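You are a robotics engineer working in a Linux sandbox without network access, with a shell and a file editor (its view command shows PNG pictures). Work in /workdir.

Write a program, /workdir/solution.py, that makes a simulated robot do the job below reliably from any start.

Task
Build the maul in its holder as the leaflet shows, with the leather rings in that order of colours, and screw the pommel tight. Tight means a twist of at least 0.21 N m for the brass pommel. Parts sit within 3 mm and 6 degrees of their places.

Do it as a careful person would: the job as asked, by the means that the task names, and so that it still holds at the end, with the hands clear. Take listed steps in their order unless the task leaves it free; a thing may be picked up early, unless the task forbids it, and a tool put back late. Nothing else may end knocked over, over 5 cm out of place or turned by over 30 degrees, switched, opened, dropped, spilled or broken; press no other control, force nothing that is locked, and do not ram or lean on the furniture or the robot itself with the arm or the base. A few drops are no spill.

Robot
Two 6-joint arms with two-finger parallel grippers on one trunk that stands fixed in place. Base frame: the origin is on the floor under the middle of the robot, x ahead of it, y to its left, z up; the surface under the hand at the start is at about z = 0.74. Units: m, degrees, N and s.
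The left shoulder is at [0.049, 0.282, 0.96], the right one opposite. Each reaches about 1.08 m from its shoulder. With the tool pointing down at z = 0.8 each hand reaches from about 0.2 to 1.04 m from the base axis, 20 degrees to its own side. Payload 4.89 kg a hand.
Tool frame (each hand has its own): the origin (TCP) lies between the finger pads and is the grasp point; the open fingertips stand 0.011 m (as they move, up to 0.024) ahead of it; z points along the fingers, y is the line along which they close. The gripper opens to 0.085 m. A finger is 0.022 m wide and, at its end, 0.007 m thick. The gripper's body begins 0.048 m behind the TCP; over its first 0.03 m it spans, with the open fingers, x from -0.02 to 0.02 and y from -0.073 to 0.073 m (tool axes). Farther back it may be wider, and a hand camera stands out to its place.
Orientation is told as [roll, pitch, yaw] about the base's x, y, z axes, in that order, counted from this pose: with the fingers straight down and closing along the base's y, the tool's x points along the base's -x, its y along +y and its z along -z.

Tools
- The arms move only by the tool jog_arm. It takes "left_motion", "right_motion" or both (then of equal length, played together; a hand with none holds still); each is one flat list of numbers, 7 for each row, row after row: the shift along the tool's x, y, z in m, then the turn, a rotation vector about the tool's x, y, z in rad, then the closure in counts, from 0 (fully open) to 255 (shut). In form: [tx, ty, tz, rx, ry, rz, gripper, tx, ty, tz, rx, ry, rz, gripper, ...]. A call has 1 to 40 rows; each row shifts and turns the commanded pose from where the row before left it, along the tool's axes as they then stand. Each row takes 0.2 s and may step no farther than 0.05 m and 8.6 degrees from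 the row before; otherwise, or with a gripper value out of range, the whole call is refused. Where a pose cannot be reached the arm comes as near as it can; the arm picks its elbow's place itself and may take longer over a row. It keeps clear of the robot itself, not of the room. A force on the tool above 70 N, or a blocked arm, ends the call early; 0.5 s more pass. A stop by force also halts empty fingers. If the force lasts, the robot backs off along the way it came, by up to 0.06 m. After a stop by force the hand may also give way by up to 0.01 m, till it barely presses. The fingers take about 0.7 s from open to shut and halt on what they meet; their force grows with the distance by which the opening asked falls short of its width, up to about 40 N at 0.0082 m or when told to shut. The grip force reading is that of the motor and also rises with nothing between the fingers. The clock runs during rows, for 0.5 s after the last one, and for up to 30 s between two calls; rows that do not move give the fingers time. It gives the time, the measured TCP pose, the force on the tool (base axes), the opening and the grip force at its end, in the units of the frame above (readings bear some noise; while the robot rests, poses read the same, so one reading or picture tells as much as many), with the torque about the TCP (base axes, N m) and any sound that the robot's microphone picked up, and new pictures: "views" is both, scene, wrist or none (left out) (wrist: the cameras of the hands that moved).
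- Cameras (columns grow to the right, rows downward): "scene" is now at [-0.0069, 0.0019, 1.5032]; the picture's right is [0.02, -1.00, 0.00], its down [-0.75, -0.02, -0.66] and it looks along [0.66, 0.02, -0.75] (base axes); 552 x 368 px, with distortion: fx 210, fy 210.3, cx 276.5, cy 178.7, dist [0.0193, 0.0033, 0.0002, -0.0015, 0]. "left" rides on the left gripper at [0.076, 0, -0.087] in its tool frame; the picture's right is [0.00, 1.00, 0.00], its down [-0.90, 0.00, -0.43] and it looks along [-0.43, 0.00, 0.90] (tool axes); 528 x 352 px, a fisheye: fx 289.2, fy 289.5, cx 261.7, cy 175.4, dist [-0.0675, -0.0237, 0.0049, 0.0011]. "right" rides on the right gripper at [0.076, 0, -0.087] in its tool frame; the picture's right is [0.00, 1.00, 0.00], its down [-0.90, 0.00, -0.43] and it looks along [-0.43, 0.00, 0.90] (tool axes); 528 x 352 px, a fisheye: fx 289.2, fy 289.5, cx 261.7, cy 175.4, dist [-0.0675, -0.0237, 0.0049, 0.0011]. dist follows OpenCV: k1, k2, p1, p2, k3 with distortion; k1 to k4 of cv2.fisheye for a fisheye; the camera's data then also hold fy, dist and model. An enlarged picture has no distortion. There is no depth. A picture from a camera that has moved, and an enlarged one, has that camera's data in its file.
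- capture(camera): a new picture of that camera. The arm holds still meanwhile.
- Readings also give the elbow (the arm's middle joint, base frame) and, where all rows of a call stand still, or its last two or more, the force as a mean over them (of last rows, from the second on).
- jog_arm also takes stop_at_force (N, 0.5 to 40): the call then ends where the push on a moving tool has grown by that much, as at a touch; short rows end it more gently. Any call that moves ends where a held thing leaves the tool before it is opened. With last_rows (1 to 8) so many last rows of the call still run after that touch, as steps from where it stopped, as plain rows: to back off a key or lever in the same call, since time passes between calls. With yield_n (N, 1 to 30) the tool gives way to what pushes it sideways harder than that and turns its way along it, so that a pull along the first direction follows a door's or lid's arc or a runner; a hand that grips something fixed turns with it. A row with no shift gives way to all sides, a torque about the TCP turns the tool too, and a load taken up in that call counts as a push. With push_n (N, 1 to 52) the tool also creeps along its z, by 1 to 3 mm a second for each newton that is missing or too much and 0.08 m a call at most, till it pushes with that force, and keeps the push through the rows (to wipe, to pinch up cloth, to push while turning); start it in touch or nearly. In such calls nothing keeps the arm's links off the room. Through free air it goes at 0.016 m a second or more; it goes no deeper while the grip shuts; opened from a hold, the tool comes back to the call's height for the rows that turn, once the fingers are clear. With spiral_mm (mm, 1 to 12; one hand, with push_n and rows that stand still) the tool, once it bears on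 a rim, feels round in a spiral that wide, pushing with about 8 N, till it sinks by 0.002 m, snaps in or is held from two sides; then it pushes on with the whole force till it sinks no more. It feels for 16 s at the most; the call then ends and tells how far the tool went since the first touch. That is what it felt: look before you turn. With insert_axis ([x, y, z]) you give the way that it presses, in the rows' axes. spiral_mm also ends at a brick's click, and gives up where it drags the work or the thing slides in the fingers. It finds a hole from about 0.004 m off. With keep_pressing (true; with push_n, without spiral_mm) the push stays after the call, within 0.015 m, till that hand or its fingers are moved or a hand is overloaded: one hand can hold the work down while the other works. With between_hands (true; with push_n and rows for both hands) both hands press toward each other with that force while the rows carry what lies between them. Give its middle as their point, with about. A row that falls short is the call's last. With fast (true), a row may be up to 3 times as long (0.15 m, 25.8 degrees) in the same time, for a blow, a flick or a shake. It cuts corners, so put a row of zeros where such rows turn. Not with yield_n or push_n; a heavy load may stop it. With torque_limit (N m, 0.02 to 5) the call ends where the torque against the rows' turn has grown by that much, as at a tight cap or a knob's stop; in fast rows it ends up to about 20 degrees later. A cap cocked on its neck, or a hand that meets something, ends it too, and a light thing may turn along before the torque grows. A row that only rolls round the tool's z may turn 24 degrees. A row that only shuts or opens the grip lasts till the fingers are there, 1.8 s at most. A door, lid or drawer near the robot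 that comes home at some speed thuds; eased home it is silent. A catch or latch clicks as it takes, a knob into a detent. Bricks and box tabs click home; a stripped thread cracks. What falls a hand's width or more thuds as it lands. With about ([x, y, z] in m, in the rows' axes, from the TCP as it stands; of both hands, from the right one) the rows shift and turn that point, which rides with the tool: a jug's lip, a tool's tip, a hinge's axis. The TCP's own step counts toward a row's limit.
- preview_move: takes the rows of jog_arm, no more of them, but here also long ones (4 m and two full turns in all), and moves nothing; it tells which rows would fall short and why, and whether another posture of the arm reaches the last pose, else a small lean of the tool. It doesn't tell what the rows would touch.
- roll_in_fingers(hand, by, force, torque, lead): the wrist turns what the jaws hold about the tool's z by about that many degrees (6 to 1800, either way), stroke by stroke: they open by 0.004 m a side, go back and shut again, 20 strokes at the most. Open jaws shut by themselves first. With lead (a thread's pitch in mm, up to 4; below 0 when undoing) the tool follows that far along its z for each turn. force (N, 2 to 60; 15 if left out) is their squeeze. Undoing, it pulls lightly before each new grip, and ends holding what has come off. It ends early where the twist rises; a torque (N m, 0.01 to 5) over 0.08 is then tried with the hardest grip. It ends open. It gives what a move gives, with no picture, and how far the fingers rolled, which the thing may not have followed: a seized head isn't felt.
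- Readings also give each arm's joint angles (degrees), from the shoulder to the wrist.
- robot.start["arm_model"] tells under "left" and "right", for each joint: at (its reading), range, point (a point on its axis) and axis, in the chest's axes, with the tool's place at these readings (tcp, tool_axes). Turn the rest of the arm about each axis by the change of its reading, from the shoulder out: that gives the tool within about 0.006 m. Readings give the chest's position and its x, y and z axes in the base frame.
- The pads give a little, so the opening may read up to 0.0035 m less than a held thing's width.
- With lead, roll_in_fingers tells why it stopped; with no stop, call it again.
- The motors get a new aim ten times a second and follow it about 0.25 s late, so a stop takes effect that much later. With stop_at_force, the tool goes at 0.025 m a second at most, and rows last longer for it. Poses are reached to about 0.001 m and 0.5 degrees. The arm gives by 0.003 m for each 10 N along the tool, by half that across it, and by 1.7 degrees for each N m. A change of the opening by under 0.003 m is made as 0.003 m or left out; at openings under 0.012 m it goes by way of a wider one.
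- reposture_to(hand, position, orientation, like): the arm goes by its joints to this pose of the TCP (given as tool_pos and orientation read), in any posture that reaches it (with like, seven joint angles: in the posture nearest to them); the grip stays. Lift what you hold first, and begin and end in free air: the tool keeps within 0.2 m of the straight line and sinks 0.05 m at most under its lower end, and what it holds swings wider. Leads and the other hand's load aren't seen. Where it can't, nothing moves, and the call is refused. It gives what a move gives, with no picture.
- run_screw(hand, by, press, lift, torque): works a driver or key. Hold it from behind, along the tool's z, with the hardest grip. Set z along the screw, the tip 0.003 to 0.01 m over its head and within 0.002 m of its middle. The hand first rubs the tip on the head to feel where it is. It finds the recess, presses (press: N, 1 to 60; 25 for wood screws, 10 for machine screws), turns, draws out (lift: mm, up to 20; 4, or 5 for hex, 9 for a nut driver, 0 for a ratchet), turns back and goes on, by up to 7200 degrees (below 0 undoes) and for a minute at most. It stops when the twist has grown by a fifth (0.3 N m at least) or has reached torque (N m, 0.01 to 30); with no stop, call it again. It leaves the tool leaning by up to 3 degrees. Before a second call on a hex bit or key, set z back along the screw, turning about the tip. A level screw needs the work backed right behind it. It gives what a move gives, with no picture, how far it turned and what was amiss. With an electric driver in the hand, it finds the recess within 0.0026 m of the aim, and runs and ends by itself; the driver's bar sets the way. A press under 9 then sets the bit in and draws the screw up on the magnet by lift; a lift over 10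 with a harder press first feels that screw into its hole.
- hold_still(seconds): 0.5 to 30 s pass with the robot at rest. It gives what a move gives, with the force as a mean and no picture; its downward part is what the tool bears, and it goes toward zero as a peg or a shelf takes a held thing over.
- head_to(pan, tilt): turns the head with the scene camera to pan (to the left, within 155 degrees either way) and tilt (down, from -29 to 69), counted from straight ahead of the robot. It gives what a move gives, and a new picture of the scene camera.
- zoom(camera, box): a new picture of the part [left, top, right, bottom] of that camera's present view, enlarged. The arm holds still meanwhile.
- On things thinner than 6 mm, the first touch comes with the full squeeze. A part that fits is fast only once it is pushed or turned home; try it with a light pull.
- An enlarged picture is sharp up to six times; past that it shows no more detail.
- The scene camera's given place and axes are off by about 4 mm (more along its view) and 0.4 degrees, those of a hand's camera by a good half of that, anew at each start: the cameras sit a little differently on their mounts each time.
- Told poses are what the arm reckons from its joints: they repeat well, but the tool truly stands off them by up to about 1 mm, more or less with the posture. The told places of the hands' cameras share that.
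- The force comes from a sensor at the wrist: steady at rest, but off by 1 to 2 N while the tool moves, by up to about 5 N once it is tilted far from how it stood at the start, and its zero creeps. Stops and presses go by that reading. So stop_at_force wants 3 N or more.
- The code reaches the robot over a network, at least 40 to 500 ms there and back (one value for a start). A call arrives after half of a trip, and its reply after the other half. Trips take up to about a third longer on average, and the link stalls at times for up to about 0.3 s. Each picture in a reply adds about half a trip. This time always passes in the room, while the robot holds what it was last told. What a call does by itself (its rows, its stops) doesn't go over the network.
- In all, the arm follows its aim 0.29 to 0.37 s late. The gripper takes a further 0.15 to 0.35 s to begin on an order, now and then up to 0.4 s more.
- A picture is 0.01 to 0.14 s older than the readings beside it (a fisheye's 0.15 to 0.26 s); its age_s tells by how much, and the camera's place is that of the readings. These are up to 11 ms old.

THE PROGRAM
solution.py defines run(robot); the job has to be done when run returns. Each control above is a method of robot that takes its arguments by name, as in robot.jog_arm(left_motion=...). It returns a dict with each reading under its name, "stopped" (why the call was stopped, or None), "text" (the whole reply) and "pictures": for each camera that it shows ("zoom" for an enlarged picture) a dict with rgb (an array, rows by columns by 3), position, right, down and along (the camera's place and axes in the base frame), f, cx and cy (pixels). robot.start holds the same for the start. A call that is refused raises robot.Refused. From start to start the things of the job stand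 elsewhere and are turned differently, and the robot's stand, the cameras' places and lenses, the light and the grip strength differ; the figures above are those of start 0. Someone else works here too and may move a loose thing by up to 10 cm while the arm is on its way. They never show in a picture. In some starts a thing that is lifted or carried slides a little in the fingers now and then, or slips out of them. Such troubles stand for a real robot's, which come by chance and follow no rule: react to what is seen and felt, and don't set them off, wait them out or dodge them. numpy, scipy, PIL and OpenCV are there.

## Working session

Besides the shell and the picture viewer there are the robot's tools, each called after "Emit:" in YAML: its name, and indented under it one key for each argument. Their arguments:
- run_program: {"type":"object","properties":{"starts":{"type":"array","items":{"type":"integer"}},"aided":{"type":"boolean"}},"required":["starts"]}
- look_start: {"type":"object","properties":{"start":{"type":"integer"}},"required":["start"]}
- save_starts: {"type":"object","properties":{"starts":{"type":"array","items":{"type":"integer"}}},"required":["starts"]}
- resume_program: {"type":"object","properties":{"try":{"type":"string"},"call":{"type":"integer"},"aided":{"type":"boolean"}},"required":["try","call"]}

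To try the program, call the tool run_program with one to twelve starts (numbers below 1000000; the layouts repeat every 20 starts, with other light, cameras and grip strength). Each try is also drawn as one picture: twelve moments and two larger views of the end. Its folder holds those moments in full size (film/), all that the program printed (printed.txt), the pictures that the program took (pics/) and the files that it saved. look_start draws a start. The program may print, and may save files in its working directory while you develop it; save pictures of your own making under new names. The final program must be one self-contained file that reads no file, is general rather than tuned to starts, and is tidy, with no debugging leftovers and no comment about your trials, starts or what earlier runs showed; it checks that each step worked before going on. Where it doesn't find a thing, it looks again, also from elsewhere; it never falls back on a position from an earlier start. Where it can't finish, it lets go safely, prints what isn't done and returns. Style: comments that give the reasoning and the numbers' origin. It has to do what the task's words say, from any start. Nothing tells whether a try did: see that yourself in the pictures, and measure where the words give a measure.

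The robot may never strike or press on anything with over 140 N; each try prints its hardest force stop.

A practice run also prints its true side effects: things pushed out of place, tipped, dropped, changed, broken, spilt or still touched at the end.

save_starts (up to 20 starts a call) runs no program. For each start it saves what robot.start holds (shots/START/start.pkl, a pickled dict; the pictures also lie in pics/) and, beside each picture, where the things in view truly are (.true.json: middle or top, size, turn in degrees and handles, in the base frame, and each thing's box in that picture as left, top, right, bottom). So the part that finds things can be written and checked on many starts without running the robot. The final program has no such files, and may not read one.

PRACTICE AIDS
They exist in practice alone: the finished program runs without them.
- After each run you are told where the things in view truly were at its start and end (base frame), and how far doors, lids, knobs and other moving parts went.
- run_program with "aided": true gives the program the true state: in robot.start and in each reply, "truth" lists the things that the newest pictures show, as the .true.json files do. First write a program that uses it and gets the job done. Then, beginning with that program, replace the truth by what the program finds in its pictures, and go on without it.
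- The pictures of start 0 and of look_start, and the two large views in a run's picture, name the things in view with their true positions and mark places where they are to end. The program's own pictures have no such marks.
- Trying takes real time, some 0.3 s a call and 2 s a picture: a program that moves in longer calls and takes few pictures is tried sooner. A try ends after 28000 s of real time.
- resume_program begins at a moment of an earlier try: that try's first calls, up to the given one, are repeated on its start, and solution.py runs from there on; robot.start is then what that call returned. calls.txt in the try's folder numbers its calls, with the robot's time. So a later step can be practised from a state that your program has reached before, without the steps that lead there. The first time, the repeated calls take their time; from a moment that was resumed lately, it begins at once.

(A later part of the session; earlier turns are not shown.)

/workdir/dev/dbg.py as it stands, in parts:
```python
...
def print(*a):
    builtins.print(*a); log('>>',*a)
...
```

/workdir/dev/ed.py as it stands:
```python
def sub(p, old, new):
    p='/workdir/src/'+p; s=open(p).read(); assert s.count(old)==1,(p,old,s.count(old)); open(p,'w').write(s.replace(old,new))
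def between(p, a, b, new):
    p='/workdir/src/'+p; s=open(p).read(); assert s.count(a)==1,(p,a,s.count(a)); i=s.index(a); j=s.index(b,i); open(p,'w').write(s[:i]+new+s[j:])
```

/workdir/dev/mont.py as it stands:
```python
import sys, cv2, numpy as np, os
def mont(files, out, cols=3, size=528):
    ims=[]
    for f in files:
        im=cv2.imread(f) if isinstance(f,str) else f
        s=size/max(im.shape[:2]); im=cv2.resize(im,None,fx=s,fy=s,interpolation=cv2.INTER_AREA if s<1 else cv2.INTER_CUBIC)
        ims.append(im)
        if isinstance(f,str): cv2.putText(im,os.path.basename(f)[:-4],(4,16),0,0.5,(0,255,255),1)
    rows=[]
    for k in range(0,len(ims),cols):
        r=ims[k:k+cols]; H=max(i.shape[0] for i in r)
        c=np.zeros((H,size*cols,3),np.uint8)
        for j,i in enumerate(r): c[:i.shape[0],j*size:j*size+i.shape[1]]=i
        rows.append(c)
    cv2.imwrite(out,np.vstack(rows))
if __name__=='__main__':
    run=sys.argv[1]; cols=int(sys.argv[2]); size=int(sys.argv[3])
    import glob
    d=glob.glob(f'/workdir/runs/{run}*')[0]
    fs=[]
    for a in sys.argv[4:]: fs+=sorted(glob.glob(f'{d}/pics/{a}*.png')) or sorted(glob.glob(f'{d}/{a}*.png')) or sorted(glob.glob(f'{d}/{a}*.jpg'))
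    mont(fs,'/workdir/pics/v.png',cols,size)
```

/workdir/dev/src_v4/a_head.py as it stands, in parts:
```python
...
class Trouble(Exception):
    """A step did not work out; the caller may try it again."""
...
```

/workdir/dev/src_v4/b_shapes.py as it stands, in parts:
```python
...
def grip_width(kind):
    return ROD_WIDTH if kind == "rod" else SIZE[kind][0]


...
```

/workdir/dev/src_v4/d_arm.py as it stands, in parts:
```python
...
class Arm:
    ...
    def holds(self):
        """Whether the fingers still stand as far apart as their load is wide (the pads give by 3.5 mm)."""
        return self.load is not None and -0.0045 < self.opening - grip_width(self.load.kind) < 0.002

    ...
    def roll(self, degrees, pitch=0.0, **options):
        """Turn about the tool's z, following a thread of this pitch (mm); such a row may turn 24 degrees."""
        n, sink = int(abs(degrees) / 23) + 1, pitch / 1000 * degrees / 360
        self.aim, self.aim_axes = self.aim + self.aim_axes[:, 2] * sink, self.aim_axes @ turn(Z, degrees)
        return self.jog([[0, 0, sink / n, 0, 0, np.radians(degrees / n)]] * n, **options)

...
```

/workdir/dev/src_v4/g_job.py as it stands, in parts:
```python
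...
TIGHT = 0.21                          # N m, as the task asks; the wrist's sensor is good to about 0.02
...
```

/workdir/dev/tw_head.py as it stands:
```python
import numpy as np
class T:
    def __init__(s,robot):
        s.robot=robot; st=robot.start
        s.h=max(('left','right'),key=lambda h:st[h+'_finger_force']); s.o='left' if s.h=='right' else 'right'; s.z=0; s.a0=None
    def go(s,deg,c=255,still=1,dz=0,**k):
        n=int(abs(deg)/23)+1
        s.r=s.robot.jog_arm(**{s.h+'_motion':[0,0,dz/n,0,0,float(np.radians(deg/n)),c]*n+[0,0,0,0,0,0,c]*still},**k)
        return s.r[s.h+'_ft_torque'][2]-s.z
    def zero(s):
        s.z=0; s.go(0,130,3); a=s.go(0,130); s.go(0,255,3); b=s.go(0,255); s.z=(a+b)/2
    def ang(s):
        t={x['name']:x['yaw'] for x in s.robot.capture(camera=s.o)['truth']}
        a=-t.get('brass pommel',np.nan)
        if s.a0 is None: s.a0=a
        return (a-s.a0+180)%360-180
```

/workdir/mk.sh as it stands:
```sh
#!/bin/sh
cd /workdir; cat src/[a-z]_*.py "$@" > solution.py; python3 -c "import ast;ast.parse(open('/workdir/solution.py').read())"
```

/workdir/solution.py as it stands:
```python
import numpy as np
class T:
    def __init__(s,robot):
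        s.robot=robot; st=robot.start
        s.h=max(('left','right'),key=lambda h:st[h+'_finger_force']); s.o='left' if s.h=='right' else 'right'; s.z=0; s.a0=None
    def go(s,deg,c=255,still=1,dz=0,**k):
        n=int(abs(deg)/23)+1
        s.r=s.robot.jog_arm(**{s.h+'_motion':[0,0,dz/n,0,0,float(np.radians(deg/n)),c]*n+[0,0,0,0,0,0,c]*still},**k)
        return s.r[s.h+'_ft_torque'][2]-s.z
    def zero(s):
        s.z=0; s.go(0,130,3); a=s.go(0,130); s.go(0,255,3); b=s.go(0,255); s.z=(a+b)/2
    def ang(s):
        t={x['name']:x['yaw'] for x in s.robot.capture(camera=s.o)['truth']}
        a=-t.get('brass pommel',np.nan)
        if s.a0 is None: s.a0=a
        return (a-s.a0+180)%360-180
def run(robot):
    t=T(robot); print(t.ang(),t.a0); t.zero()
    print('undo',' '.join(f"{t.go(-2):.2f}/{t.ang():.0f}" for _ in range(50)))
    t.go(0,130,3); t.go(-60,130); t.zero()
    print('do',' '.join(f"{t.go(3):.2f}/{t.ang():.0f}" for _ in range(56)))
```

Emit:
resume_program:
  try: "035_start26"
  call: 249
  aided: true

```text
start 26: the program ran to its end; ended at 706 s after 223 calls; force stops 0; side effects: maul pommel is still touched; picture: runs/038_start26/film.png
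truly, at the start (base frame, m): core rod middle [0.71, -0.041, 0.84], turned 43.0 degrees; maul head middle [0.448, 0.078, 0.771], turned -137.0 degrees; brass ferrule middle [0.496, -0.021, 0.746], turned -123.0 degrees; leather ring middle [0.467, -0.098, 0.745], turned -142.0 degrees; leather ring middle [0.57, 0.192, 0.745], turned 46.0 degrees; leather ring middle [0.442, -0.199, 0.745], turned -84.0 degrees; leather ring middle [0.632, 0.251, 0.745], turned 78.0 degrees; leather ring middle [0.735, -0.248, 0.745], turned -27.0 degrees; leather ring middle [0.695, 0.11, 0.745], turned 172.0 degrees; leather ring middle [0.605, -0.115, 0.745], turned 132.0 degrees; leather ring middle [0.507, -0.236, 0.745], turned -112.0 degrees; leather ring middle [0.47, 0.234, 0.745], turned 37.0 degrees; brass pommel middle [0.696, -0.12, 0.752], turned -46.0 degrees; pony jaw middle [0.508, -0.389, 0.831], turned -90.0 degrees; pony jaw middle [0.43, -0.389, 0.831], turned -90.0 degrees; silver concho middle [0.655, 0.332, 0.762], turned 90.0 degrees
truly, at the end (base frame, m): maul head middle [0.6, 0.03, 0.796], turned -141.0 degrees; brass ferrule middle [0.6, 0.03, 0.833], turned -97.0 degrees; leather ring middle [0.6, 0.03, 0.932], turned -152.0 degrees; leather ring middle [0.6, 0.03, 0.855], turned 41.0 degrees; leather ring middle [0.6, 0.03, 0.866], turned -44.0 degrees; leather ring middle [0.6, 0.03, 0.877], turned 13.0 degrees; leather ring middle [0.6, 0.03, 0.888], turned -78.0 degrees; leather ring middle [0.6, 0.03, 0.899], turned 136.0 degrees; leather ring middle [0.6, 0.03, 0.921], turned 122.0 degrees; leather ring middle [0.6, 0.03, 0.91], turned -105.0 degrees; leather ring middle [0.6, 0.03, 0.844], turned 17.0 degrees; brass pommel middle [0.6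, 0.03, 0.95], turned -74.0 degrees; maul leaflet middle [0.874, 0.003, 0.873], turned -91.0 degrees; silver concho middle [0.655, 0.332, 0.762], turned 90.0 degrees; pony jaw middle [0.508, -0.389, 0.831], turned -90.0 degrees; pony jaw middle [0.43, -0.389, 0.831], turned -90.0 degrees
0.0 73.0
undo -0.01/-1 -0.01/-3 -0.22/-5 -0.20/-5 -0.21/-6 -0.20/-7 -0.17/-7 -0.18/-8 -0.18/-8 -0.13/-9 -0.16/-9 -0.16/-10 -0.13/-10 -0.15/-10 -0.08/-11 -0.07/-11 -0.08/-11 -0.03/-11 0.00/-11 0.00/-11 -0.12/-12 -0.21/-12 -0.33/-14 -0.26/-16 -0.25/-18 -0.18/-20 -0.15/-22 -0.13/-24 -0.13/-26 -0.10/-28 -0.09/-31 -0.07/-32 -0.08/-34 -0.05/-37 -0.04/-39 -0.04/-41 -0.05/-43 -0.03/-44 -0.03/-47 -0.01/-49 -0.03/-51 -0.04/-53 -0.03/-55 -0.03/-57 -0.02/-59 -0.01/-61 -0.04/-63 -0.02/-64 -0.03/-66 -0.02/-68
do 0.02/-66 0.03/-63 0.04/-60 0.05/-57 0.04/-54 0.03/-51 0.02/-48 0.03/-45 0.03/-42 0.04/-39 0.06/-36 0.06/-33 0.10/-30 0.10/-27 0.08/-25 0.18/-22 0.19/-20 0.19/-17 0.25/-14 0.26/-11 0.36/-9 0.24/-8 0.19/-7 0.19/-7 0.16/-6 0.18/-6 0.14/-6 0.12/-6 0.07/-6 -0.01/-6 -0.01/-6 0.20/-5 0.27/-5 0.27/-4 0.22/-4 0.20/-3 0.14/-3 0.14/-3 0.08/-3 0.09/-3 0.00/-3 0.02/-3 0.23/-2 0.26/-2 0.15/-1 0.21/-1 0.16/-1 0.17/-1 0.15/-1 0.10/0 0.07/-1 0.01/-1 0.11/0 0.25/0 0.28/0 0.24/1
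```

```bash
cd /workdir && sed -i 's/\btrial\b/candidate/g' src/c_vision.py && ./mk.sh && diff dev/final_035.py solution.py | grep '^>' ; awk 'length>120{print FILENAME": "FNR}' solution.py; cp solution.py dev/final_039.py
```

```text
>         candidate = np.zeros(len(reach))
>         candidate[len(shifts):len(shifts) + 1] = share
>         p, a = posed(candidate)
>             best, candidate[:2] = score.max(), grid[score.argmax()]
>             x = candidate
```

Emit:
run_program:
  starts: [30,31,32,33,34,35,36,37,38,39]

```text
start 30: the program ran to its end; ended at 617 s after 230 calls; force stops 0; side effects: none; picture: runs/039_start30/film.png
truly, at the start (base frame, m): core rod middle [0.697, -0.114, 0.84], turned 105.0 degrees; maul head middle [0.617, 0.295, 0.771], turned -142.0 degrees; brass ferrule middle [0.48, -0.189, 0.746], turned 80.0 degrees; leather ring middle [0.515, -0.034, 0.745], turned -43.0 degrees; leather ring middle [0.554, -0.135, 0.745], turned 65.0 degrees; leather ring middle [0.666, 0.18, 0.745], turned -125.0 degrees; leather ring middle [0.556, 0.172, 0.745], turned 8.0 degrees; leather ring middle [0.373, -0.014, 0.745], turned 65.0 degrees; leather ring middle [0.471, 0.233, 0.745], turned -3.0 degrees; leather ring middle [0.385, -0.091, 0.745], turned 170.0 degrees; leather ring middle [0.476, 0.089, 0.745], turned -151.0 degrees; leather ring middle [0.717, 0.044, 0.745], turned -138.0 degrees; brass pommel middle [0.403, -0.148, 0.752], turned 159.0 degrees; pony jaw middle [0.508, -0.339, 0.831], turned -90.0 degrees; pony jaw middle [0.43, -0.339, 0.831], turned -90.0 degrees; silver concho middle [0.655, 0.382, 0.762], turned 90.0 degrees
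truly, at the end (base frame, m): core rod middle [0.6, 0.08, 0.852], turned 88.0 degrees; maul head middle [0.6, 0.081, 0.796], turned -114.0 degrees; brass ferrule middle [0.6, 0.08, 0.833], turned 93.0 degrees; leather ring middle [0.6, 0.08, 0.844], turned -46.0 degrees; leather ring middle [0.6, 0.08, 0.921], turned 52.0 degrees; leather ring middle [0.6, 0.08, 0.866], turned -85.0 degrees; leather ring middle [0.6, 0.08, 0.899], turned 16.0 degrees; leather ring middle [0.6, 0.08, 0.888], turned 59.0 degrees; leather ring middle [0.6, 0.08, 0.877], turned -8.0 degrees; leather ring middle [0.6, 0.08, 0.91], turned 163.0 degrees; leather ring middle [0.6, 0.08, 0.855], turned -155.0 degrees; leather ring middle [0.6, 0.08, 0.932], turned -131.0 degrees; brass pommel middle [0.6, 0.08, 0.95], turned 123.0 degrees; pony jaw middle [0.508, -0.339, 0.831], turned -90.0 degrees; pony jaw middle [0.43, -0.339, 0.831], turned -90.0 degrees; spacer block middle [0.352, -0.345, 0.793], turned -90.0 degrees
Step 3, ferrule: the ferrule is no longer where it was seen.
The pommel took a twist of 0.42 N m.
The maul is built and its pommel is tight.

start 31: the program ran to its end; ended at 545 s after 217 calls; force stops 0; side effects: none; picture: runs/039_start31/film.png
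truly, at the start (base frame, m): core rod middle [0.662, 0.213, 0.84], turned -94.0 degrees; maul head middle [0.705, -0.073, 0.771], turned 116.0 degrees; brass ferrule middle [0.607, -0.133, 0.746], turned 119.0 degrees; leather ring middle [0.463, -0.219, 0.745], turned -94.0 degrees; leather ring middle [0.54, -0.104, 0.745], turned -129.0 degrees; leather ring middle [0.509, 0.035, 0.745], turned -178.0 degrees; leather ring middle [0.726, 0.25, 0.745], turned -112.0 degrees; leather ring middle [0.577, -0.042, 0.745], turned 177.0 degrees; leather ring middle [0.427, 0.202, 0.745], turned 21.0 degrees; leather ring middle [0.774, 0.121, 0.745], turned 157.0 degrees; leather ring middle [0.421, -0.164, 0.745], turned 73.0 degrees; leather ring middle [0.578, 0.299, 0.745], turned -178.0 degrees; brass pommel middle [0.787, 0.012, 0.752], turned 3.0 degrees; silver concho middle [0.705, 0.382, 0.762], turned 90.0 degrees; pony jaw middle [0.558, -0.339, 0.831], turned -90.0 degrees; leather rosette middle [0.705, 0.444, 0.759], turned -90.0 degrees
truly, at the end (base frame, m): core rod middle [0.65, 0.08, 0.852], turned -92.0 degrees; maul head middle [0.65, 0.08, 0.796], turned 114.0 degrees; brass ferrule middle [0.65, 0.08, 0.833], turned 116.0 degrees; leather ring middle [0.65, 0.08, 0.932], turned -92.0 degrees; leather ring middle [0.65, 0.08, 0.921], turned -140.0 degrees; leather ring middle [0.65, 0.08, 0.91], turned 170.0 degrees; leather ring middle [0.65, 0.08, 0.877], turned -119.0 degrees; leather ring middle [0.65, 0.08, 0.888], turned 169.0 degrees; leather ring middle [0.65, 0.079, 0.899], turned 12.0 degrees; leather ring middle [0.65, 0.08, 0.855], turned 150.0 degrees; leather ring middle [0.65, 0.08, 0.866], turned 97.0 degrees; leather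 ring middle [0.65, 0.08, 0.844], turned 178.0 degrees; brass pommel middle [0.65, 0.08, 0.95], turned -42.0 degrees; pony jaw middle [0.558, -0.339, 0.831], turned -90.0 degrees; pony jaw middle [0.48, -0.339, 0.831], turned -90.0 degrees; spacer block middle [0.402, -0.345, 0.793], turned -90.0 degrees
The pommel took a twist of 0.44 N m.
The maul is built and its pommel is tight.

start 32: the program ran to its end; ended at 656 s after 299 calls; force stops 0; side effects: none; picture: runs/039_start32/film.png
truly, at the start (base frame, m): core rod middle [0.435, -0.149, 0.84], turned -125.0 degrees; maul head middle [0.514, 0.37, 0.771], turned -75.0 degrees; brass ferrule middle [0.572, -0.113, 0.746], turned 161.0 degrees; leather ring middle [0.724, -0.034, 0.745], turned 114.0 degrees; leather ring middle [0.444, 0.051, 0.745], turned 33.0 degrees; leather ring middle [0.445, 0.149, 0.745], turned -98.0 degrees; leather ring middle [0.513, 0.07, 0.745], turned -38.0 degrees; leather ring middle [0.63, -0.005, 0.745], turned 87.0 degrees; leather ring middle [0.501, 0.213, 0.745], turned 40.0 degrees; leather ring middle [0.369, 0.004, 0.745], turned -61.0 degrees; leather ring middle [0.59, 0.269, 0.745], turned -44.0 degrees; leather ring middle [0.672, 0.367, 0.745], turned -126.0 degrees; brass pommel middle [0.717, 0.182, 0.752], turned -111.0 degrees; pony jaw middle [0.508, -0.289, 0.831], turned -90.0 degrees; silver concho middle [0.655, 0.432, 0.762], turned 90.0 degrees; pony jaw middle [0.43, -0.289, 0.831], turned -90.0 degrees
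truly, at the end (base frame, m): core rod middle [0.6, 0.13, 0.852], turned -92.0 degrees; maul head middle [0.6, 0.13, 0.796], turned -85.0 degrees; brass ferrule middle [0.6, 0.13, 0.833], turned 156.0 degrees; leather ring middle [0.6, 0.13, 0.932], turned 159.0 degrees; leather ring middle [0.6, 0.13, 0.91], turned 8.0 degrees; leather ring middle [0.6, 0.13, 0.866], turned -129.0 degrees; leather ring middle [0.6, 0.13, 0.899], turned -57.0 degrees; leather ring middle [0.6, 0.13, 0.888], turned 66.0 degrees; leather ring middle [0.6, 0.13, 0.877], turned 21.0 degrees; leather ring middle [0.6, 0.13, 0.921], turned -88.0 degrees; leather ring middle [0.6, 0.13, 0.855], turned -57.0 degrees; leather ring middle [0.6, 0.13, 0.844], turned 105.0 degrees; brass pommel middle [0.6, 0.13, 0.95], turned -165.0 degrees; pony jaw middle [0.508, -0.289, 0.831], turned -90.0 degrees; pony jaw middle [0.43, -0.289, 0.831], turned -90.0 degrees; stitching pony leaflet middle [0.699, -0.545, 0.873], turned -90.0 degrees
The pommel took a twist of 0.28 N m.
The maul is built and its pommel is tight.

start 33: the program ran to its end; ended at 657 s after 275 calls; force stops 0; side effects: none; picture: runs/039_start33/film.png
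truly, at the start (base frame, m): core rod middle [0.454, -0.12, 0.84], turned -109.0 degrees; maul head middle [0.707, 0.236, 0.771], turned -30.0 degrees; brass ferrule middle [0.852, -0.123, 0.746], turned 79.0 degrees; leather ring middle [0.471, -0.21, 0.745], turned 156.0 degrees; leather ring middle [0.528, -0.083, 0.745], turned 60.0 degrees; leather ring middle [0.74, -0.01, 0.745], turned 46.0 degrees; leather ring middle [0.424, 0.154, 0.745], turned -87.0 degrees; leather ring middle [0.738, 0.152, 0.745], turned 17.0 degrees; leather ring middle [0.481, 0.059, 0.745], turned 160.0 degrees; leather ring middle [0.737, -0.175, 0.745], turned 130.0 degrees; leather ring middle [0.525, 0.158, 0.745], turned -125.0 degrees; leather ring middle [0.605, 0.243, 0.745], turned 68.0 degrees; brass pommel middle [0.679, -0.096, 0.752], turned -53.0 degrees; pony jaw middle [0.558, -0.339, 0.831], turned -90.0 degrees; pony jaw middle [0.48, -0.339, 0.831], turned -90.0 degrees; silver concho middle [0.705, 0.382, 0.762], turned 90.0 degrees
truly, at the end (base frame, m): core rod middle [0.65, 0.08, 0.852], turned -92.0 degrees; maul head middle [0.65, 0.08, 0.796], turned -33.0 degrees; brass ferrule middle [0.65, 0.081, 0.833], turned -2.0 degrees; leather ring middle [0.65, 0.081, 0.932], turned 134.0 degrees; leather ring middle [0.65, 0.08, 0.866], turned 48.0 degrees; leather ring middle [0.65, 0.08, 0.921], turned 28.0 degrees; leather ring middle [0.65, 0.08, 0.877], turned -100.0 degrees; leather ring middle [0.65, 0.08, 0.888], turned 76.0 degrees; leather ring middle [0.65, 0.08, 0.899], turned 144.0 degrees; leather ring middle [0.65, 0.08, 0.91], turned 112.0 degrees; leather ring middle [0.65, 0.08, 0.855], turned -134.0 degrees; leather ring middle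 [0.65, 0.08, 0.844], turned 61.0 degrees; brass pommel middle [0.65, 0.08, 0.95], turned -97.0 degrees; pony jaw middle [0.48, -0.339, 0.831], turned -90.0 degrees; pony jaw middle [0.558, -0.339, 0.831], turned -90.0 degrees; spacer block middle [0.402, -0.345, 0.793], turned -90.0 degrees
Step 10, brown ring: the brown ring is no longer where it was seen.
Step 11, brown ring: the brown ring is no longer where it was seen.
The pommel took a twist of 0.25 N m.
The maul is built and its pommel is tight.

start 34: the program ran to its end; ended at 617 s after 239 calls; force stops 0; side effects: none; picture: runs/039_start34/film.png
truly, at the start (base frame, m): core rod middle [0.727, 0.113, 0.84], turned 156.0 degrees; maul head middle [0.713, 0.27, 0.771], turned -58.0 degrees; brass ferrule middle [0.552, -0.09, 0.746], turned -151.0 degrees; leather ring middle [0.58, 0.313, 0.745], turned -66.0 degrees; leather ring middle [0.441, 0.302, 0.745], turned 90.0 degrees; leather ring middle [0.501, 0.085, 0.745], turned 159.0 degrees; leather ring middle [0.574, 0.031, 0.745], turned -172.0 degrees; leather ring middle [0.477, -0.024, 0.745], turned -108.0 degrees; leather ring middle [0.497, 0.297, 0.745], turned 78.0 degrees; leather ring middle [0.545, -0.187, 0.745], turned 110.0 degrees; leather ring middle [0.42, 0.042, 0.745], turned 144.0 degrees; leather ring middle [0.418, 0.194, 0.745], turned -55.0 degrees; brass pommel middle [0.63, -0.04, 0.752], turned -146.0 degrees; pony jaw middle [0.508, -0.289, 0.831], turned -90.0 degrees; stitching pony leaflet middle [0.699, -0.545, 0.873], turned -90.0 degrees; pony jaw middle [0.43, -0.289, 0.831], turned -90.0 degrees
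truly, at the end (base frame, m): core rod middle [0.6, 0.13, 0.852], turned 148.0 degrees; maul head middle [0.6, 0.13, 0.796], turned -62.0 degrees; brass ferrule middle [0.6, 0.131, 0.833], turned -156.0 degrees; leather ring middle [0.6, 0.13, 0.844], turned -71.0 degrees; leather ring middle [0.6, 0.131, 0.855], turned -178.0 degrees; leather ring middle [0.6, 0.13, 0.91], turned 136.0 degrees; leather ring middle [0.6, 0.13, 0.899], turned 147.0 degrees; leather ring middle [0.6, 0.13, 0.888], turned -117.0 degrees; leather ring middle [0.6, 0.13, 0.877], turned 85.0 degrees; leather ring middle [0.6, 0.13, 0.921], turned 172.0 degrees; leather ring middle [0.6, 0.13, 0.866], turned 137.0 degrees; leather ring middle [0.6, 0.13, 0.932], turned -73.0 degrees; brass pommel middle [0.6, 0.13, 0.95], turned 173.0 degrees; pony jaw middle [0.508, -0.289, 0.831], turned -90.0 degrees; pony jaw middle [0.43, -0.289, 0.831], turned -90.0 degrees; stitching pony leaflet middle [0.699, -0.545, 0.873], turned -90.0 degrees
Step 5, brown ring: the left arm fell short: stopped in row 12 (left hand): the held thing left the tool; the commanded pose is now the measured one.
Step 10, brown ring: the left arm fell short: stopped in row 3 (left hand): the held thing left the tool; the commanded pose is now the measured one.
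The pommel took a twist of 0.44 N m.
The maul is built and its pommel is tight.

start 35: the program ran to its end; ended at 564 s after 250 calls; force stops 0; side effects: none; picture: runs/039_start35/film.png
truly, at the start (base frame, m): core rod middle [0.521, -0.052, 0.84], turned -8.0 degrees; maul head middle [0.758, 0.213, 0.771], turned 79.0 degrees; brass ferrule middle [0.587, -0.254, 0.746], turned 155.0 degrees; leather ring middle [0.394, -0.061, 0.745], turned 54.0 degrees; leather ring middle [0.438, 0.182, 0.745], turned 21.0 degrees; leather ring middle [0.681, 0.026, 0.745], turned -40.0 degrees; leather ring middle [0.548, 0.104, 0.745], turned -67.0 degrees; leather ring middle [0.518, -0.285, 0.745], turned 24.0 degrees; leather ring middle [0.632, 0.126, 0.745], turned 174.0 degrees; leather ring middle [0.644, -0.135, 0.745], turned -167.0 degrees; leather ring middle [0.467, -0.168, 0.745], turned 53.0 degrees; leather ring middle [0.49, 0.038, 0.745], turned 122.0 degrees; brass pommel middle [0.57, -0.164, 0.752], turned -141.0 degrees; pony jaw middle [0.508, -0.439, 0.831], turned -90.0 degrees; pony jaw middle [0.43, -0.439, 0.831], turned -90.0 degrees; silver concho middle [0.655, 0.282, 0.762], turned 90.0 degrees
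truly, at the end (base frame, m): core rod middle [0.6, -0.02, 0.852], turned -32.0 degrees; maul head middle [0.6, -0.02, 0.796], turned 29.0 degrees; brass ferrule middle [0.6, -0.02, 0.833], turned -95.0 degrees; leather ring middle [0.6, -0.02, 0.844], turned 47.0 degrees; leather ring middle [0.6, -0.02, 0.855], turned 14.0 degrees; leather ring middle [0.6, -0.02, 0.921], turned -60.0 degrees; leather ring middle [0.6, -0.02, 0.899], turned -82.0 degrees; leather ring middle [0.6, -0.02, 0.888], turned 11.0 degrees; leather ring middle [0.6, -0.02, 0.877], turned 162.0 degrees; leather ring middle [0.6, -0.02, 0.91], turned 161.0 degrees; leather ring middle [0.6, -0.02, 0.866], turned 118.0 degrees; leather ring middle [0.6, -0.02, 0.932], turned 98.0 degrees; brass pommel middle [0.6, -0.02, 0.95], turned 173.0 degrees; pony jaw middle [0.508, -0.439, 0.831], turned -90.0 degrees; pony jaw middle [0.43, -0.439, 0.831], turned -90.0 degrees; spacer block middle [0.352, -0.445, 0.793], turned -90.0 degrees
The pommel took a twist of 0.35 N m.
The maul is built and its pommel is tight.

start 36: the program ran to its end; ended at 571 s after 229 calls; force stops 0; side effects: none; picture: runs/039_start36/film.png
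truly, at the start (base frame, m): core rod middle [0.612, -0.14, 0.84], turned 40.0 degrees; maul head middle [0.58, 0.154, 0.771], turned -135.0 degrees; brass ferrule middle [0.672, 0.185, 0.746], turned 161.0 degrees; leather ring middle [0.697, -0.075, 0.745], turned -130.0 degrees; leather ring middle [0.434, -0.082, 0.745], turned 92.0 degrees; leather ring middle [0.491, 0.096, 0.745], turned 38.0 degrees; leather ring middle [0.622, 0.249, 0.745], turned 87.0 degrees; leather ring middle [0.645, -0.253, 0.745], turned 12.0 degrees; leather ring middle [0.418, 0.008, 0.745], turned -6.0 degrees; leather ring middle [0.517, -0.014, 0.745], turned -77.0 degrees; leather ring middle [0.729, 0.007, 0.745], turned -157.0 degrees; leather ring middle [0.784, 0.253, 0.745], turned 105.0 degrees; brass pommel middle [0.756, -0.151, 0.752], turned -21.0 degrees; pony jaw middle [0.558, -0.389, 0.831], turned -90.0 degrees; pony jaw middle [0.48, -0.389, 0.831], turned -90.0 degrees; spacer block middle [0.402, -0.395, 0.793], turned -90.0 degrees
truly, at the end (base frame, m): core rod middle [0.65, 0.03, 0.852], turned 28.0 degrees; maul head middle [0.65, 0.031, 0.796], turned -138.0 degrees; brass ferrule middle [0.65, 0.03, 0.833], turned 157.0 degrees; leather ring middle [0.65, 0.03, 0.932], turned 176.0 degrees; leather ring middle [0.65, 0.03, 0.866], turned 88.0 degrees; leather ring middle [0.65, 0.031, 0.855], turned 33.0 degrees; leather ring middle [0.65, 0.031, 0.877], turned 84.0 degrees; leather ring middle [0.65, 0.03, 0.888], turned 7.0 degrees; leather ring middle [0.65, 0.03, 0.899], turned -12.0 degrees; leather ring middle [0.65, 0.031, 0.91], turned -84.0 degrees; leather ring middle [0.65, 0.03, 0.921], turned -135.0 degrees; leather ring middle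 [0.65, 0.03, 0.844], turned 56.0 degrees; brass pommel middle [0.65, 0.03, 0.95], turned -48.0 degrees; pony jaw middle [0.558, -0.389, 0.831], turned -90.0 degrees; pony jaw middle [0.48, -0.389, 0.831], turned -90.0 degrees; spacer block middle [0.402, -0.395, 0.793], turned -90.0 degrees
The pommel took a twist of 0.40 N m.
The maul is built and its pommel is tight.

start 37: the program ran to its end; ended at 768 s after 256 calls; force stops 0; side effects: none; picture: runs/039_start37/film.png
truly, at the start (base frame, m): core rod middle [0.803, -0.051, 0.84], turned -115.0 degrees; maul head middle [0.476, -0.001, 0.771], turned -87.0 degrees; brass ferrule middle [0.675, -0.221, 0.746], turned 119.0 degrees; leather ring middle [0.701, -0.059, 0.745], turned 39.0 degrees; leather ring middle [0.827, 0.114, 0.745], turned 97.0 degrees; leather ring middle [0.688, -0.124, 0.745], turned 177.0 degrees; leather ring middle [0.514, -0.109, 0.745], turned 59.0 degrees; leather ring middle [0.599, 0.024, 0.745], turned 44.0 degrees; leather ring middle [0.564, -0.044, 0.745], turned -94.0 degrees; leather ring middle [0.672, 0.227, 0.745], turned 81.0 degrees; leather ring middle [0.74, -0.218, 0.745], turned -28.0 degrees; leather ring middle [0.766, 0.132, 0.745], turned -165.0 degrees; brass pommel middle [0.766, -0.121, 0.752], turned 25.0 degrees; pony jaw middle [0.53, -0.389, 0.831], turned -90.0 degrees; pony jaw middle [0.608, -0.389, 0.831], turned -90.0 degrees; silver concho middle [0.755, 0.332, 0.762], turned 90.0 degrees
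truly, at the end (base frame, m): core rod middle [0.7, 0.03, 0.852], turned -92.0 degrees; maul head middle [0.7, 0.031, 0.796], turned -85.0 degrees; brass ferrule middle [0.7, 0.03, 0.833], turned 115.0 degrees; leather ring middle [0.7, 0.03, 0.932], turned -22.0 degrees; leather ring middle [0.7, 0.03, 0.866], turned 88.0 degrees; leather ring middle [0.7, 0.03, 0.91], turned -122.0 degrees; leather ring middle [0.7, 0.03, 0.877], turned 50.0 degrees; leather ring middle [0.7, 0.03, 0.888], turned -13.0 degrees; leather ring middle [0.7, 0.03, 0.899], turned -106.0 degrees; leather ring middle [0.7, 0.03, 0.855], turned 74.0 degrees; leather ring middle [0.7, 0.03, 0.921], turned 92.0 degrees; leather ring middle [0.7, 0.03, 0.844], turned -156.0 degrees; brass pommel middle [0.7, 0.03, 0.95], turned -26.0 degrees; pony jaw middle [0.53, -0.389, 0.831], turned -90.0 degrees; pony jaw middle [0.608, -0.389, 0.831], turned -90.0 degrees; spacer block middle [0.452, -0.395, 0.793], turned -90.0 degrees
Step 2, head: the head is no longer where it was seen.
Step 7, red ring: the right arm fell short: stopped in row 3 (right hand): the held thing left the tool; the commanded pose is now the measured one.
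Step 8, blue ring: the left arm fell short: stopped in row 13 (left hand): the held thing left the tool; the commanded pose is now the measured one.
The pommel took a twist of 0.42 N m.
The maul is built and its pommel is tight.

start 38: the program ran to its end; ended at 1101 s after 340 calls; force stops 0; side effects: none; picture: runs/039_start38/film.png
truly, at the start (base frame, m): core rod middle [0.605, 0.012, 0.84], turned 55.0 degrees; maul head middle [0.8, 0.132, 0.771], turned -77.0 degrees; brass ferrule middle [0.765, -0.195, 0.746], turned -103.0 degrees; leather ring middle [0.77, -0.08, 0.745], turned -175.0 degrees; leather ring middle [0.805, 0.05, 0.745], turned -20.0 degrees; leather ring middle [0.532, -0.134, 0.745], turned 62.0 degrees; leather ring middle [0.689, 0.152, 0.745], turned -120.0 degrees; leather ring middle [0.489, -0.244, 0.745], turned -50.0 degrees; leather ring middle [0.563, 0.205, 0.745], turned -34.0 degrees; leather ring middle [0.636, -0.184, 0.745], turned -159.0 degrees; leather ring middle [0.586, 0.086, 0.745], turned -115.0 degrees; leather ring middle [0.772, 0.237, 0.745], turned 95.0 degrees; brass pommel middle [0.683, -0.097, 0.752], turned -102.0 degrees; pony jaw middle [0.53, -0.389, 0.831], turned -90.0 degrees; pony jaw middle [0.608, -0.389, 0.831], turned -90.0 degrees; silver concho middle [0.755, 0.332, 0.762], turned 90.0 degrees
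truly, at the end (base frame, m): core rod middle [0.7, 0.03, 0.852], turned 28.0 degrees; maul head middle [0.7, 0.03, 0.796], turned 50.0 degrees; brass ferrule middle [0.7, 0.03, 0.833], turned 17.0 degrees; leather ring middle [0.7, 0.03, 0.932], turned 167.0 degrees; leather ring middle [0.7, 0.03, 0.921], turned -66.0 degrees; leather ring middle [0.7, 0.03, 0.866], turned 52.0 degrees; leather ring middle [0.7, 0.03, 0.899], turned -133.0 degrees; leather ring middle [0.7, 0.03, 0.888], turned -35.0 degrees; leather ring middle [0.7, 0.03, 0.877], turned -59.0 degrees; leather ring middle [0.7, 0.03, 0.91], turned -172.0 degrees; leather ring middle [0.7, 0.03, 0.855], turned -123.0 degrees; leather ring middle [0.7, 0.03, 0.844], turned 89.0 degrees; brass pommel middle [0.7, 0.03, 0.95], turned -151.0 degrees; pony jaw middle [0.53, -0.389, 0.831], turned -90.0 degrees; pony jaw middle [0.608, -0.389, 0.831], turned -90.0 degrees; spacer block middle [0.452, -0.395, 0.793], turned -90.0 degrees
Step 2, head: the left arm fell short: stopped in row 8 (left hand): the held thing left the tool; the commanded pose is now the measured one.
Step 2, head: no head was found within reach.
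Step 2, head: no head was found within reach.
Step 6, brown ring: the brown ring is no longer where it was seen.
Step 8, blue ring: the right arm fell short: stopped in row 6 (right hand): the held thing left the tool; the commanded pose is now the measured one.
The pommel took a twist of 0.42 N m.
The maul is built and its pommel is tight.

start 39: the program ran to its end; ended at 623 s after 258 calls; force stops 0; side effects: none; picture: runs/039_start39/film.png
truly, at the start (base frame, m): core rod middle [0.462, -0.102, 0.84], turned 123.0 degrees; maul head middle [0.676, 0.106, 0.771], turned -65.0 degrees; brass ferrule middle [0.555, -0.057, 0.746], turned -29.0 degrees; leather ring middle [0.701, -0.116, 0.745], turned -170.0 degrees; leather ring middle [0.683, 0.183, 0.745], turned -126.0 degrees; leather ring middle [0.532, 0.031, 0.745], turned 44.0 degrees; leather ring middle [0.432, -0.004, 0.745], turned -123.0 degrees; leather ring middle [0.699, -0.211, 0.745], turned 117.0 degrees; leather ring middle [0.432, 0.06, 0.745], turned -156.0 degrees; leather ring middle [0.768, -0.265, 0.745], turned -54.0 degrees; leather ring middle [0.531, -0.152, 0.745], turned -134.0 degrees; leather ring middle [0.449, 0.166, 0.745], turned 12.0 degrees; brass pommel middle [0.389, -0.099, 0.752], turned 172.0 degrees; pony jaw middle [0.558, -0.439, 0.831], turned -90.0 degrees; silver concho middle [0.705, 0.282, 0.762], turned 90.0 degrees; pony jaw middle [0.48, -0.439, 0.831], turned -90.0 degrees
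truly, at the end (base frame, m): core rod middle [0.65, -0.02, 0.852], turned 148.0 degrees; maul head middle [0.65, -0.019, 0.796], turned -71.0 degrees; brass ferrule middle [0.65, -0.019, 0.833], turned -6.0 degrees; leather ring middle [0.65, -0.02, 0.932], turned 110.0 degrees; leather ring middle [0.65, -0.019, 0.855], turned -163.0 degrees; leather ring middle [0.65, -0.02, 0.866], turned 37.0 degrees; leather ring middle [0.65, -0.019, 0.877], turned -130.0 degrees; leather ring middle [0.65, -0.02, 0.888], turned -162.0 degrees; leather ring middle [0.65, -0.02, 0.899], turned -138.0 degrees; leather ring middle [0.65, -0.019, 0.921], turned -115.0 degrees; leather ring middle [0.65, -0.02, 0.91], turned -149.0 degrees; leather ring middle [0.65, -0.019, 0.844], turned 5.0 degrees; brass pommel middle [0.65, -0.02, 0.95], turned 140.0 degrees; pony jaw middle [0.48, -0.439, 0.831], turned -90.0 degrees; pony jaw middle [0.558, -0.439, 0.831], turned -90.0 degrees; spacer block middle [0.402, -0.445, 0.793], turned -90.0 degrees
Step 9, red ring: the red ring is no longer where it was seen.
The pommel took a twist of 0.32 N m.
The maul is built and its pommel is tight.
```

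```bash
cd /workdir && cmp solution.py dev/final_039.py && echo same; tail -7 runs/039_start33/calls.txt | tr '\n' ';'; echo; tail -7 runs/039_start32/calls.txt | tr '\n' ';'; cat dev/tw_head.py - > solution.py <<'EOF'
def run(robot):
    t=T(robot); print(t.h,robot.start[t.h+'_finger_force'],robot.start[t.h+'_joint angles'][-1],t.ang(),t.a0); t.zero()
    out=[]
    for _ in range(70):
        q=t.go(-3); a=t.ang(); out.append(f"{q:.2f}/{a:.0f}")
        if a<-55: break
    print('undo',*out)
    t.zero()
    print('do',' '.join(f"{t.go(3):.2f}/{t.ang():.0f}" for _ in range(45)))
EOF
```

```text
same
269 645.0 s jog_arm;270 646.1 s jog_arm;271 647.2 s jog_arm;272 649.3 s jog_arm;273 649.4 s zoom;274 653.4 s jog_arm;275 656.7 s jog_arm;
293 643.3 s jog_arm;294 644.4 s jog_arm;295 645.6 s jog_arm;296 647.8 s jog_arm;297 648.1 s zoom;298 652.0 s jog_arm;299 655.6 s jog_arm;
```

Emit:
resume_program:
  try: "039_start33"
  call: 271
  aided: true

```text
start 33: the program ran to its end; ended at 766 s after 177 calls; force stops 0; side effects: maul pommel is still touched; picture: runs/040_start33/film.png
truly, at the start (base frame, m): core rod middle [0.454, -0.12, 0.84], turned -109.0 degrees; maul head middle [0.707, 0.236, 0.771], turned -30.0 degrees; brass ferrule middle [0.852, -0.123, 0.746], turned 79.0 degrees; leather ring middle [0.471, -0.21, 0.745], turned 156.0 degrees; leather ring middle [0.528, -0.083, 0.745], turned 60.0 degrees; leather ring middle [0.74, -0.01, 0.745], turned 46.0 degrees; leather ring middle [0.424, 0.154, 0.745], turned -87.0 degrees; leather ring middle [0.738, 0.152, 0.745], turned 17.0 degrees; leather ring middle [0.481, 0.059, 0.745], turned 160.0 degrees; leather ring middle [0.737, -0.175, 0.745], turned 130.0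 degrees; leather ring middle [0.525, 0.158, 0.745], turned -125.0 degrees; leather ring middle [0.605, 0.243, 0.745], turned 68.0 degrees; brass pommel middle [0.679, -0.096, 0.752], turned -53.0 degrees; pony jaw middle [0.558, -0.339, 0.831], turned -90.0 degrees; pony jaw middle [0.48, -0.339, 0.831], turned -90.0 degrees; silver concho middle [0.705, 0.382, 0.762], turned 90.0 degrees
truly, at the end (base frame, m): core rod middle [0.65, 0.08, 0.852], turned -92.0 degrees; maul head middle [0.65, 0.08, 0.796], turned -33.0 degrees; brass ferrule middle [0.65, 0.081, 0.833], turned -2.0 degrees; leather ring middle [0.65, 0.081, 0.932], turned 135.0 degrees; leather ring middle [0.65, 0.08, 0.866], turned 49.0 degrees; leather ring middle [0.65, 0.08, 0.921], turned 29.0 degrees; leather ring middle [0.65, 0.08, 0.877], turned -100.0 degrees; leather ring middle [0.65, 0.08, 0.888], turned 77.0 degrees; leather ring middle [0.65, 0.08, 0.899], turned 145.0 degrees; leather ring middle [0.65, 0.08, 0.91], turned 113.0 degrees; leather ring middle [0.65, 0.08, 0.855], turned -134.0 degrees; leather ring middle [0.65, 0.08, 0.844], turned 61.0 degrees; brass pommel middle [0.65, 0.08, 0.95], turned -98.0 degrees; maul leaflet middle [0.922, 0.138, 0.873], turned -90.0 degrees; silver concho middle [0.705, 0.382, 0.762], turned 90.0 degrees; pony jaw middle [0.558, -0.339, 0.831], turned -90.0 degrees
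left 20.1 -93.3 0.0 97.0
undo -0.04/-3 -0.14/-5 -0.25/-6 -0.19/-7 -0.17/-8 -0.16/-9 -0.12/-9 -0.12/-10 -0.12/-11 -0.11/-11 -0.10/-11 -0.07/-11 -0.04/-12 -0.10/-12 -0.16/-13 -0.15/-14 -0.16/-14 -0.14/-15 -0.11/-16 -0.12/-17 -0.11/-17 -0.09/-18 -0.08/-18 -0.08/-18 -0.04/-19 -0.03/-18 -0.14/-20 -0.14/-23 -0.13/-26 -0.10/-29 -0.09/-32 -0.10/-35 -0.08/-38 -0.07/-41 -0.06/-44 -0.07/-47 -0.06/-50 -0.09/-53 -0.07/-56
do 0.05/-53 0.05/-50 0.06/-47 0.06/-44 0.06/-41 0.08/-38 0.09/-35 0.08/-32 0.11/-29 0.11/-27 0.11/-24 0.12/-21 0.16/-18 0.18/-16 0.21/-13 0.25/-10 0.19/-9 0.21/-8 0.16/-8 0.18/-7 0.16/-6 0.19/-6 0.12/-6 0.13/-6 0.10/-6 0.03/-6 0.15/-6 0.20/-5 0.20/-4 0.22/-4 0.18/-3 0.16/-3 0.16/-2 0.14/-2 0.14/-2 0.09/-2 0.04/-2 0.05/-2 0.24/-1 0.20/-1 0.23/0 0.20/0 0.18/1 0.15/1 0.16/1
```

```bash
cd /workdir && cat dev/tw_head.py - > solution.py <<'EOF'
def run(robot):
    t=T(robot); t.ang()
    for p in range(2):
        t.go(0,130,3); t.go(-180,130); t.zero()
        q=sorted(t.go(4) for _ in range(45)); print('pass',p,np.round(q[-4:],2),t.ang())
    t.go(0,130,3); t.go(-90,130)
    r=robot.roll_in_fingers(hand=t.h,by=180,force=60,torque=0.4,lead=1.5)
    print([l for l in r['text'].split('\n') if not l.startswith(('left','right','chest','head','truth'))][:5],t.ang())
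    t.zero(); q=[t.go(2) for _ in range(45)]; print('fine',np.round(sorted(q)[-4:],2),t.ang())
EOF
```

```text
(no output)
```

Emit:
resume_program:
  try: "039_start33"
  call: 271
  aided: true

```text
start 33: the program ran to its end; ended at 847 s after 159 calls; force stops 0; side effects: maul pommel is still touched; picture: runs/041_start33/film.png
truly, at the start (base frame, m): core rod middle [0.454, -0.12, 0.84], turned -109.0 degrees; maul head middle [0.707, 0.236, 0.771], turned -30.0 degrees; brass ferrule middle [0.852, -0.123, 0.746], turned 79.0 degrees; leather ring middle [0.471, -0.21, 0.745], turned 156.0 degrees; leather ring middle [0.528, -0.083, 0.745], turned 60.0 degrees; leather ring middle [0.74, -0.01, 0.745], turned 46.0 degrees; leather ring middle [0.424, 0.154, 0.745], turned -87.0 degrees; leather ring middle [0.738, 0.152, 0.745], turned 17.0 degrees; leather ring middle [0.481, 0.059, 0.745], turned 160.0 degrees; leather ring middle [0.737, -0.175, 0.745], turned 130.0 degrees; leather ring middle [0.525, 0.158, 0.745], turned -125.0 degrees; leather ring middle [0.605, 0.243, 0.745], turned 68.0 degrees; brass pommel middle [0.679, -0.096, 0.752], turned -53.0 degrees; pony jaw middle [0.558, -0.339, 0.831], turned -90.0 degrees; pony jaw middle [0.48, -0.339, 0.831], turned -90.0 degrees; silver concho middle [0.705, 0.382, 0.762], turned 90.0 degrees
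truly, at the end (base frame, m): maul head middle [0.65, 0.08, 0.796], turned -36.0 degrees; brass ferrule middle [0.65, 0.081, 0.833], turned -6.0 degrees; leather ring middle [0.65, 0.081, 0.932], turned 111.0 degrees; leather ring middle [0.65, 0.08, 0.866], turned 37.0 degrees; leather ring middle [0.65, 0.08, 0.921], turned 7.0 degrees; leather ring middle [0.65, 0.08, 0.877], turned -114.0 degrees; leather ring middle [0.65, 0.08, 0.888], turned 61.0 degrees; leather ring middle [0.65, 0.08, 0.899], turned 127.0 degrees; leather ring middle [0.65, 0.08, 0.91], turned 93.0 degrees; leather ring middle [0.65, 0.081, 0.855], turned -144.0 degrees; leather ring middle [0.65, 0.08, 0.844], turned 53.0 degrees; brass pommel middle [0.65, 0.08, 0.949], turned -121.0 degrees; maul leaflet middle [0.922, 0.138, 0.873], turned -90.0 degrees; silver concho middle [0.705, 0.382, 0.762], turned 90.0 degrees; pony jaw middle [0.558, -0.339, 0.831], turned -90.0 degrees; pony jaw middle [0.48, -0.339, 0.831], turned -90.0 degrees
pass 0 [0.22 0.22 0.24 0.26] 10.0
pass 1 [0.24 0.24 0.24 0.24] 18.0
['time_s: 791.4', 'fingers rolled: 180.0', 'strokes: 3'] 19.0
fine [0.26 0.26 0.28 0.28] 24.0
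```

```bash
cd /workdir && cat > /tmp/e.py <<'EOF'
import sys; sys.path.insert(0,'/workdir/dev')
from ed import *
between('g_job.py','''        A single reading can be a third higher''','''    # -- All steps''','''        A single reading can be a third higher than the twist that stays, so the aim is nearly twice
        what is asked. A weak grip slips before that, but each flat that passes its pads adds a little,
        so it makes one more stroke of half a turn after the one in which the twist was reached.
        """
        felt = [0.0, 0.0]
        for _ in range(4):
            reached = felt[-2] > TIGHT + 0.03
            arm.roll(-90 - arm.wrist, opening=grip_width("pommel") + 0.008)
            idle = arm.twist
            arm.jog([], 0.0)
            idle = (idle + arm.twist) / 2
            for _ in range(60):
                if arm.holds() and felt[-2] < 1.9 * TIGHT:
                    arm.roll(3.0)
                    felt = sorted([*felt, arm.twist - idle])
            if reached or felt[-2] > 1.5 * TIGHT:
                return felt[-2]
        raise Trouble("the pommel did not come tight")

''')
EOF
python3 /tmp/e.py && ./mk.sh && ls runs/039_start38/pics | grep png | sed -n 14,60p | tr -d '\n' | sed 's/_zoom.png/ /g'; echo; sed -n '30,110p' runs/039_start38/calls.txt | awk '{printf "%s:%s%s ",$1,int($2),substr($4,1,1)}'
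```

```text
023 024 028 031 036 041 044 047 056 057 058 061 065 069 073 077 080 083 087 091 094 095 096 098 101 105 108 112 115 118 121 125 128 129 130 132 135 138 142 145 148 150 158 160 165 166 171 
30:53j 31:55j 32:59j 33:60z 34:64j 35:64z 36:69j 37:69z 38:72j 39:73j 40:76j 41:78j 42:81j 43:84j 44:84z 45:85z 46:86z 47:90j 48:91z 49:93j 50:98j 51:98z 52:101j 53:104j 54:104z 55:107j 56:110j 57:110z 58:113j 59:119j 60:119z 61:145j 62:145z 63:174j 64:174z 65:198j 66:205j 67:206z 68:233j 69:238j 70:239z 71:263j 72:263z 73:263z 74:264z 75:269j 76:269z 77:272j 78:276j 79:276z 80:279j 81:283j 82:283z 83:285j 84:289j 85:289z 86:291j 87:297j 88:298z 89:324j 90:324z 91:352j 92:353z 93:381j 94:381z 95:409j 96:416j 97:416z 98:444j 99:444z 100:444z 101:445z 102:450j 103:450z 104:453j 105:457j 106:457z 107:460j 108:463j 109:464z 110:466j 
```

View /workdir/runs/039_start38/film.png

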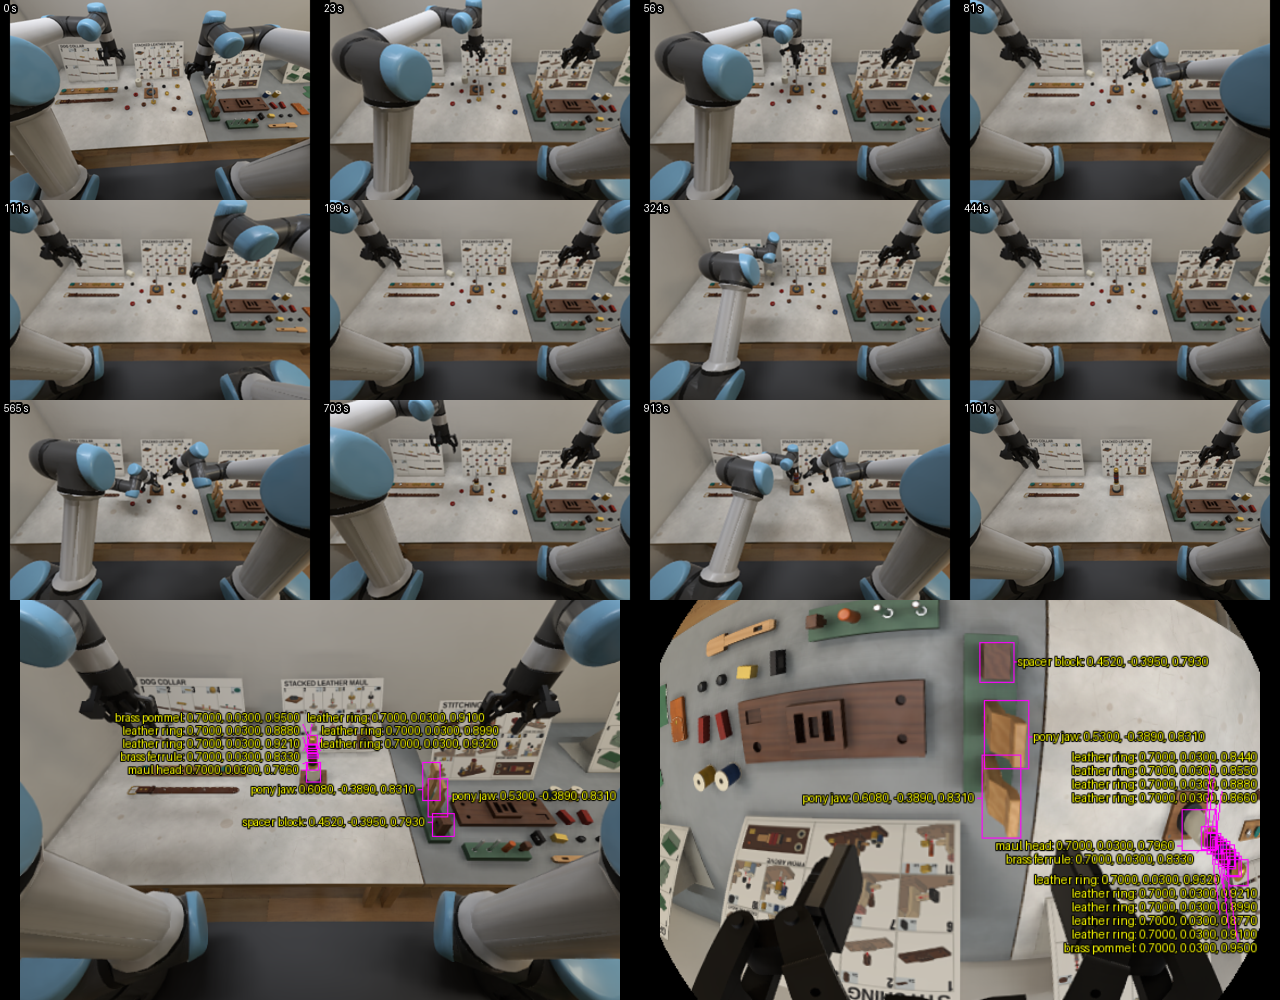

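```bash
cd /workdir && python3 dev/mont.py 039_start38 4 330 058 073 077 080 096 112 130 145
```

```text
(no output)
```

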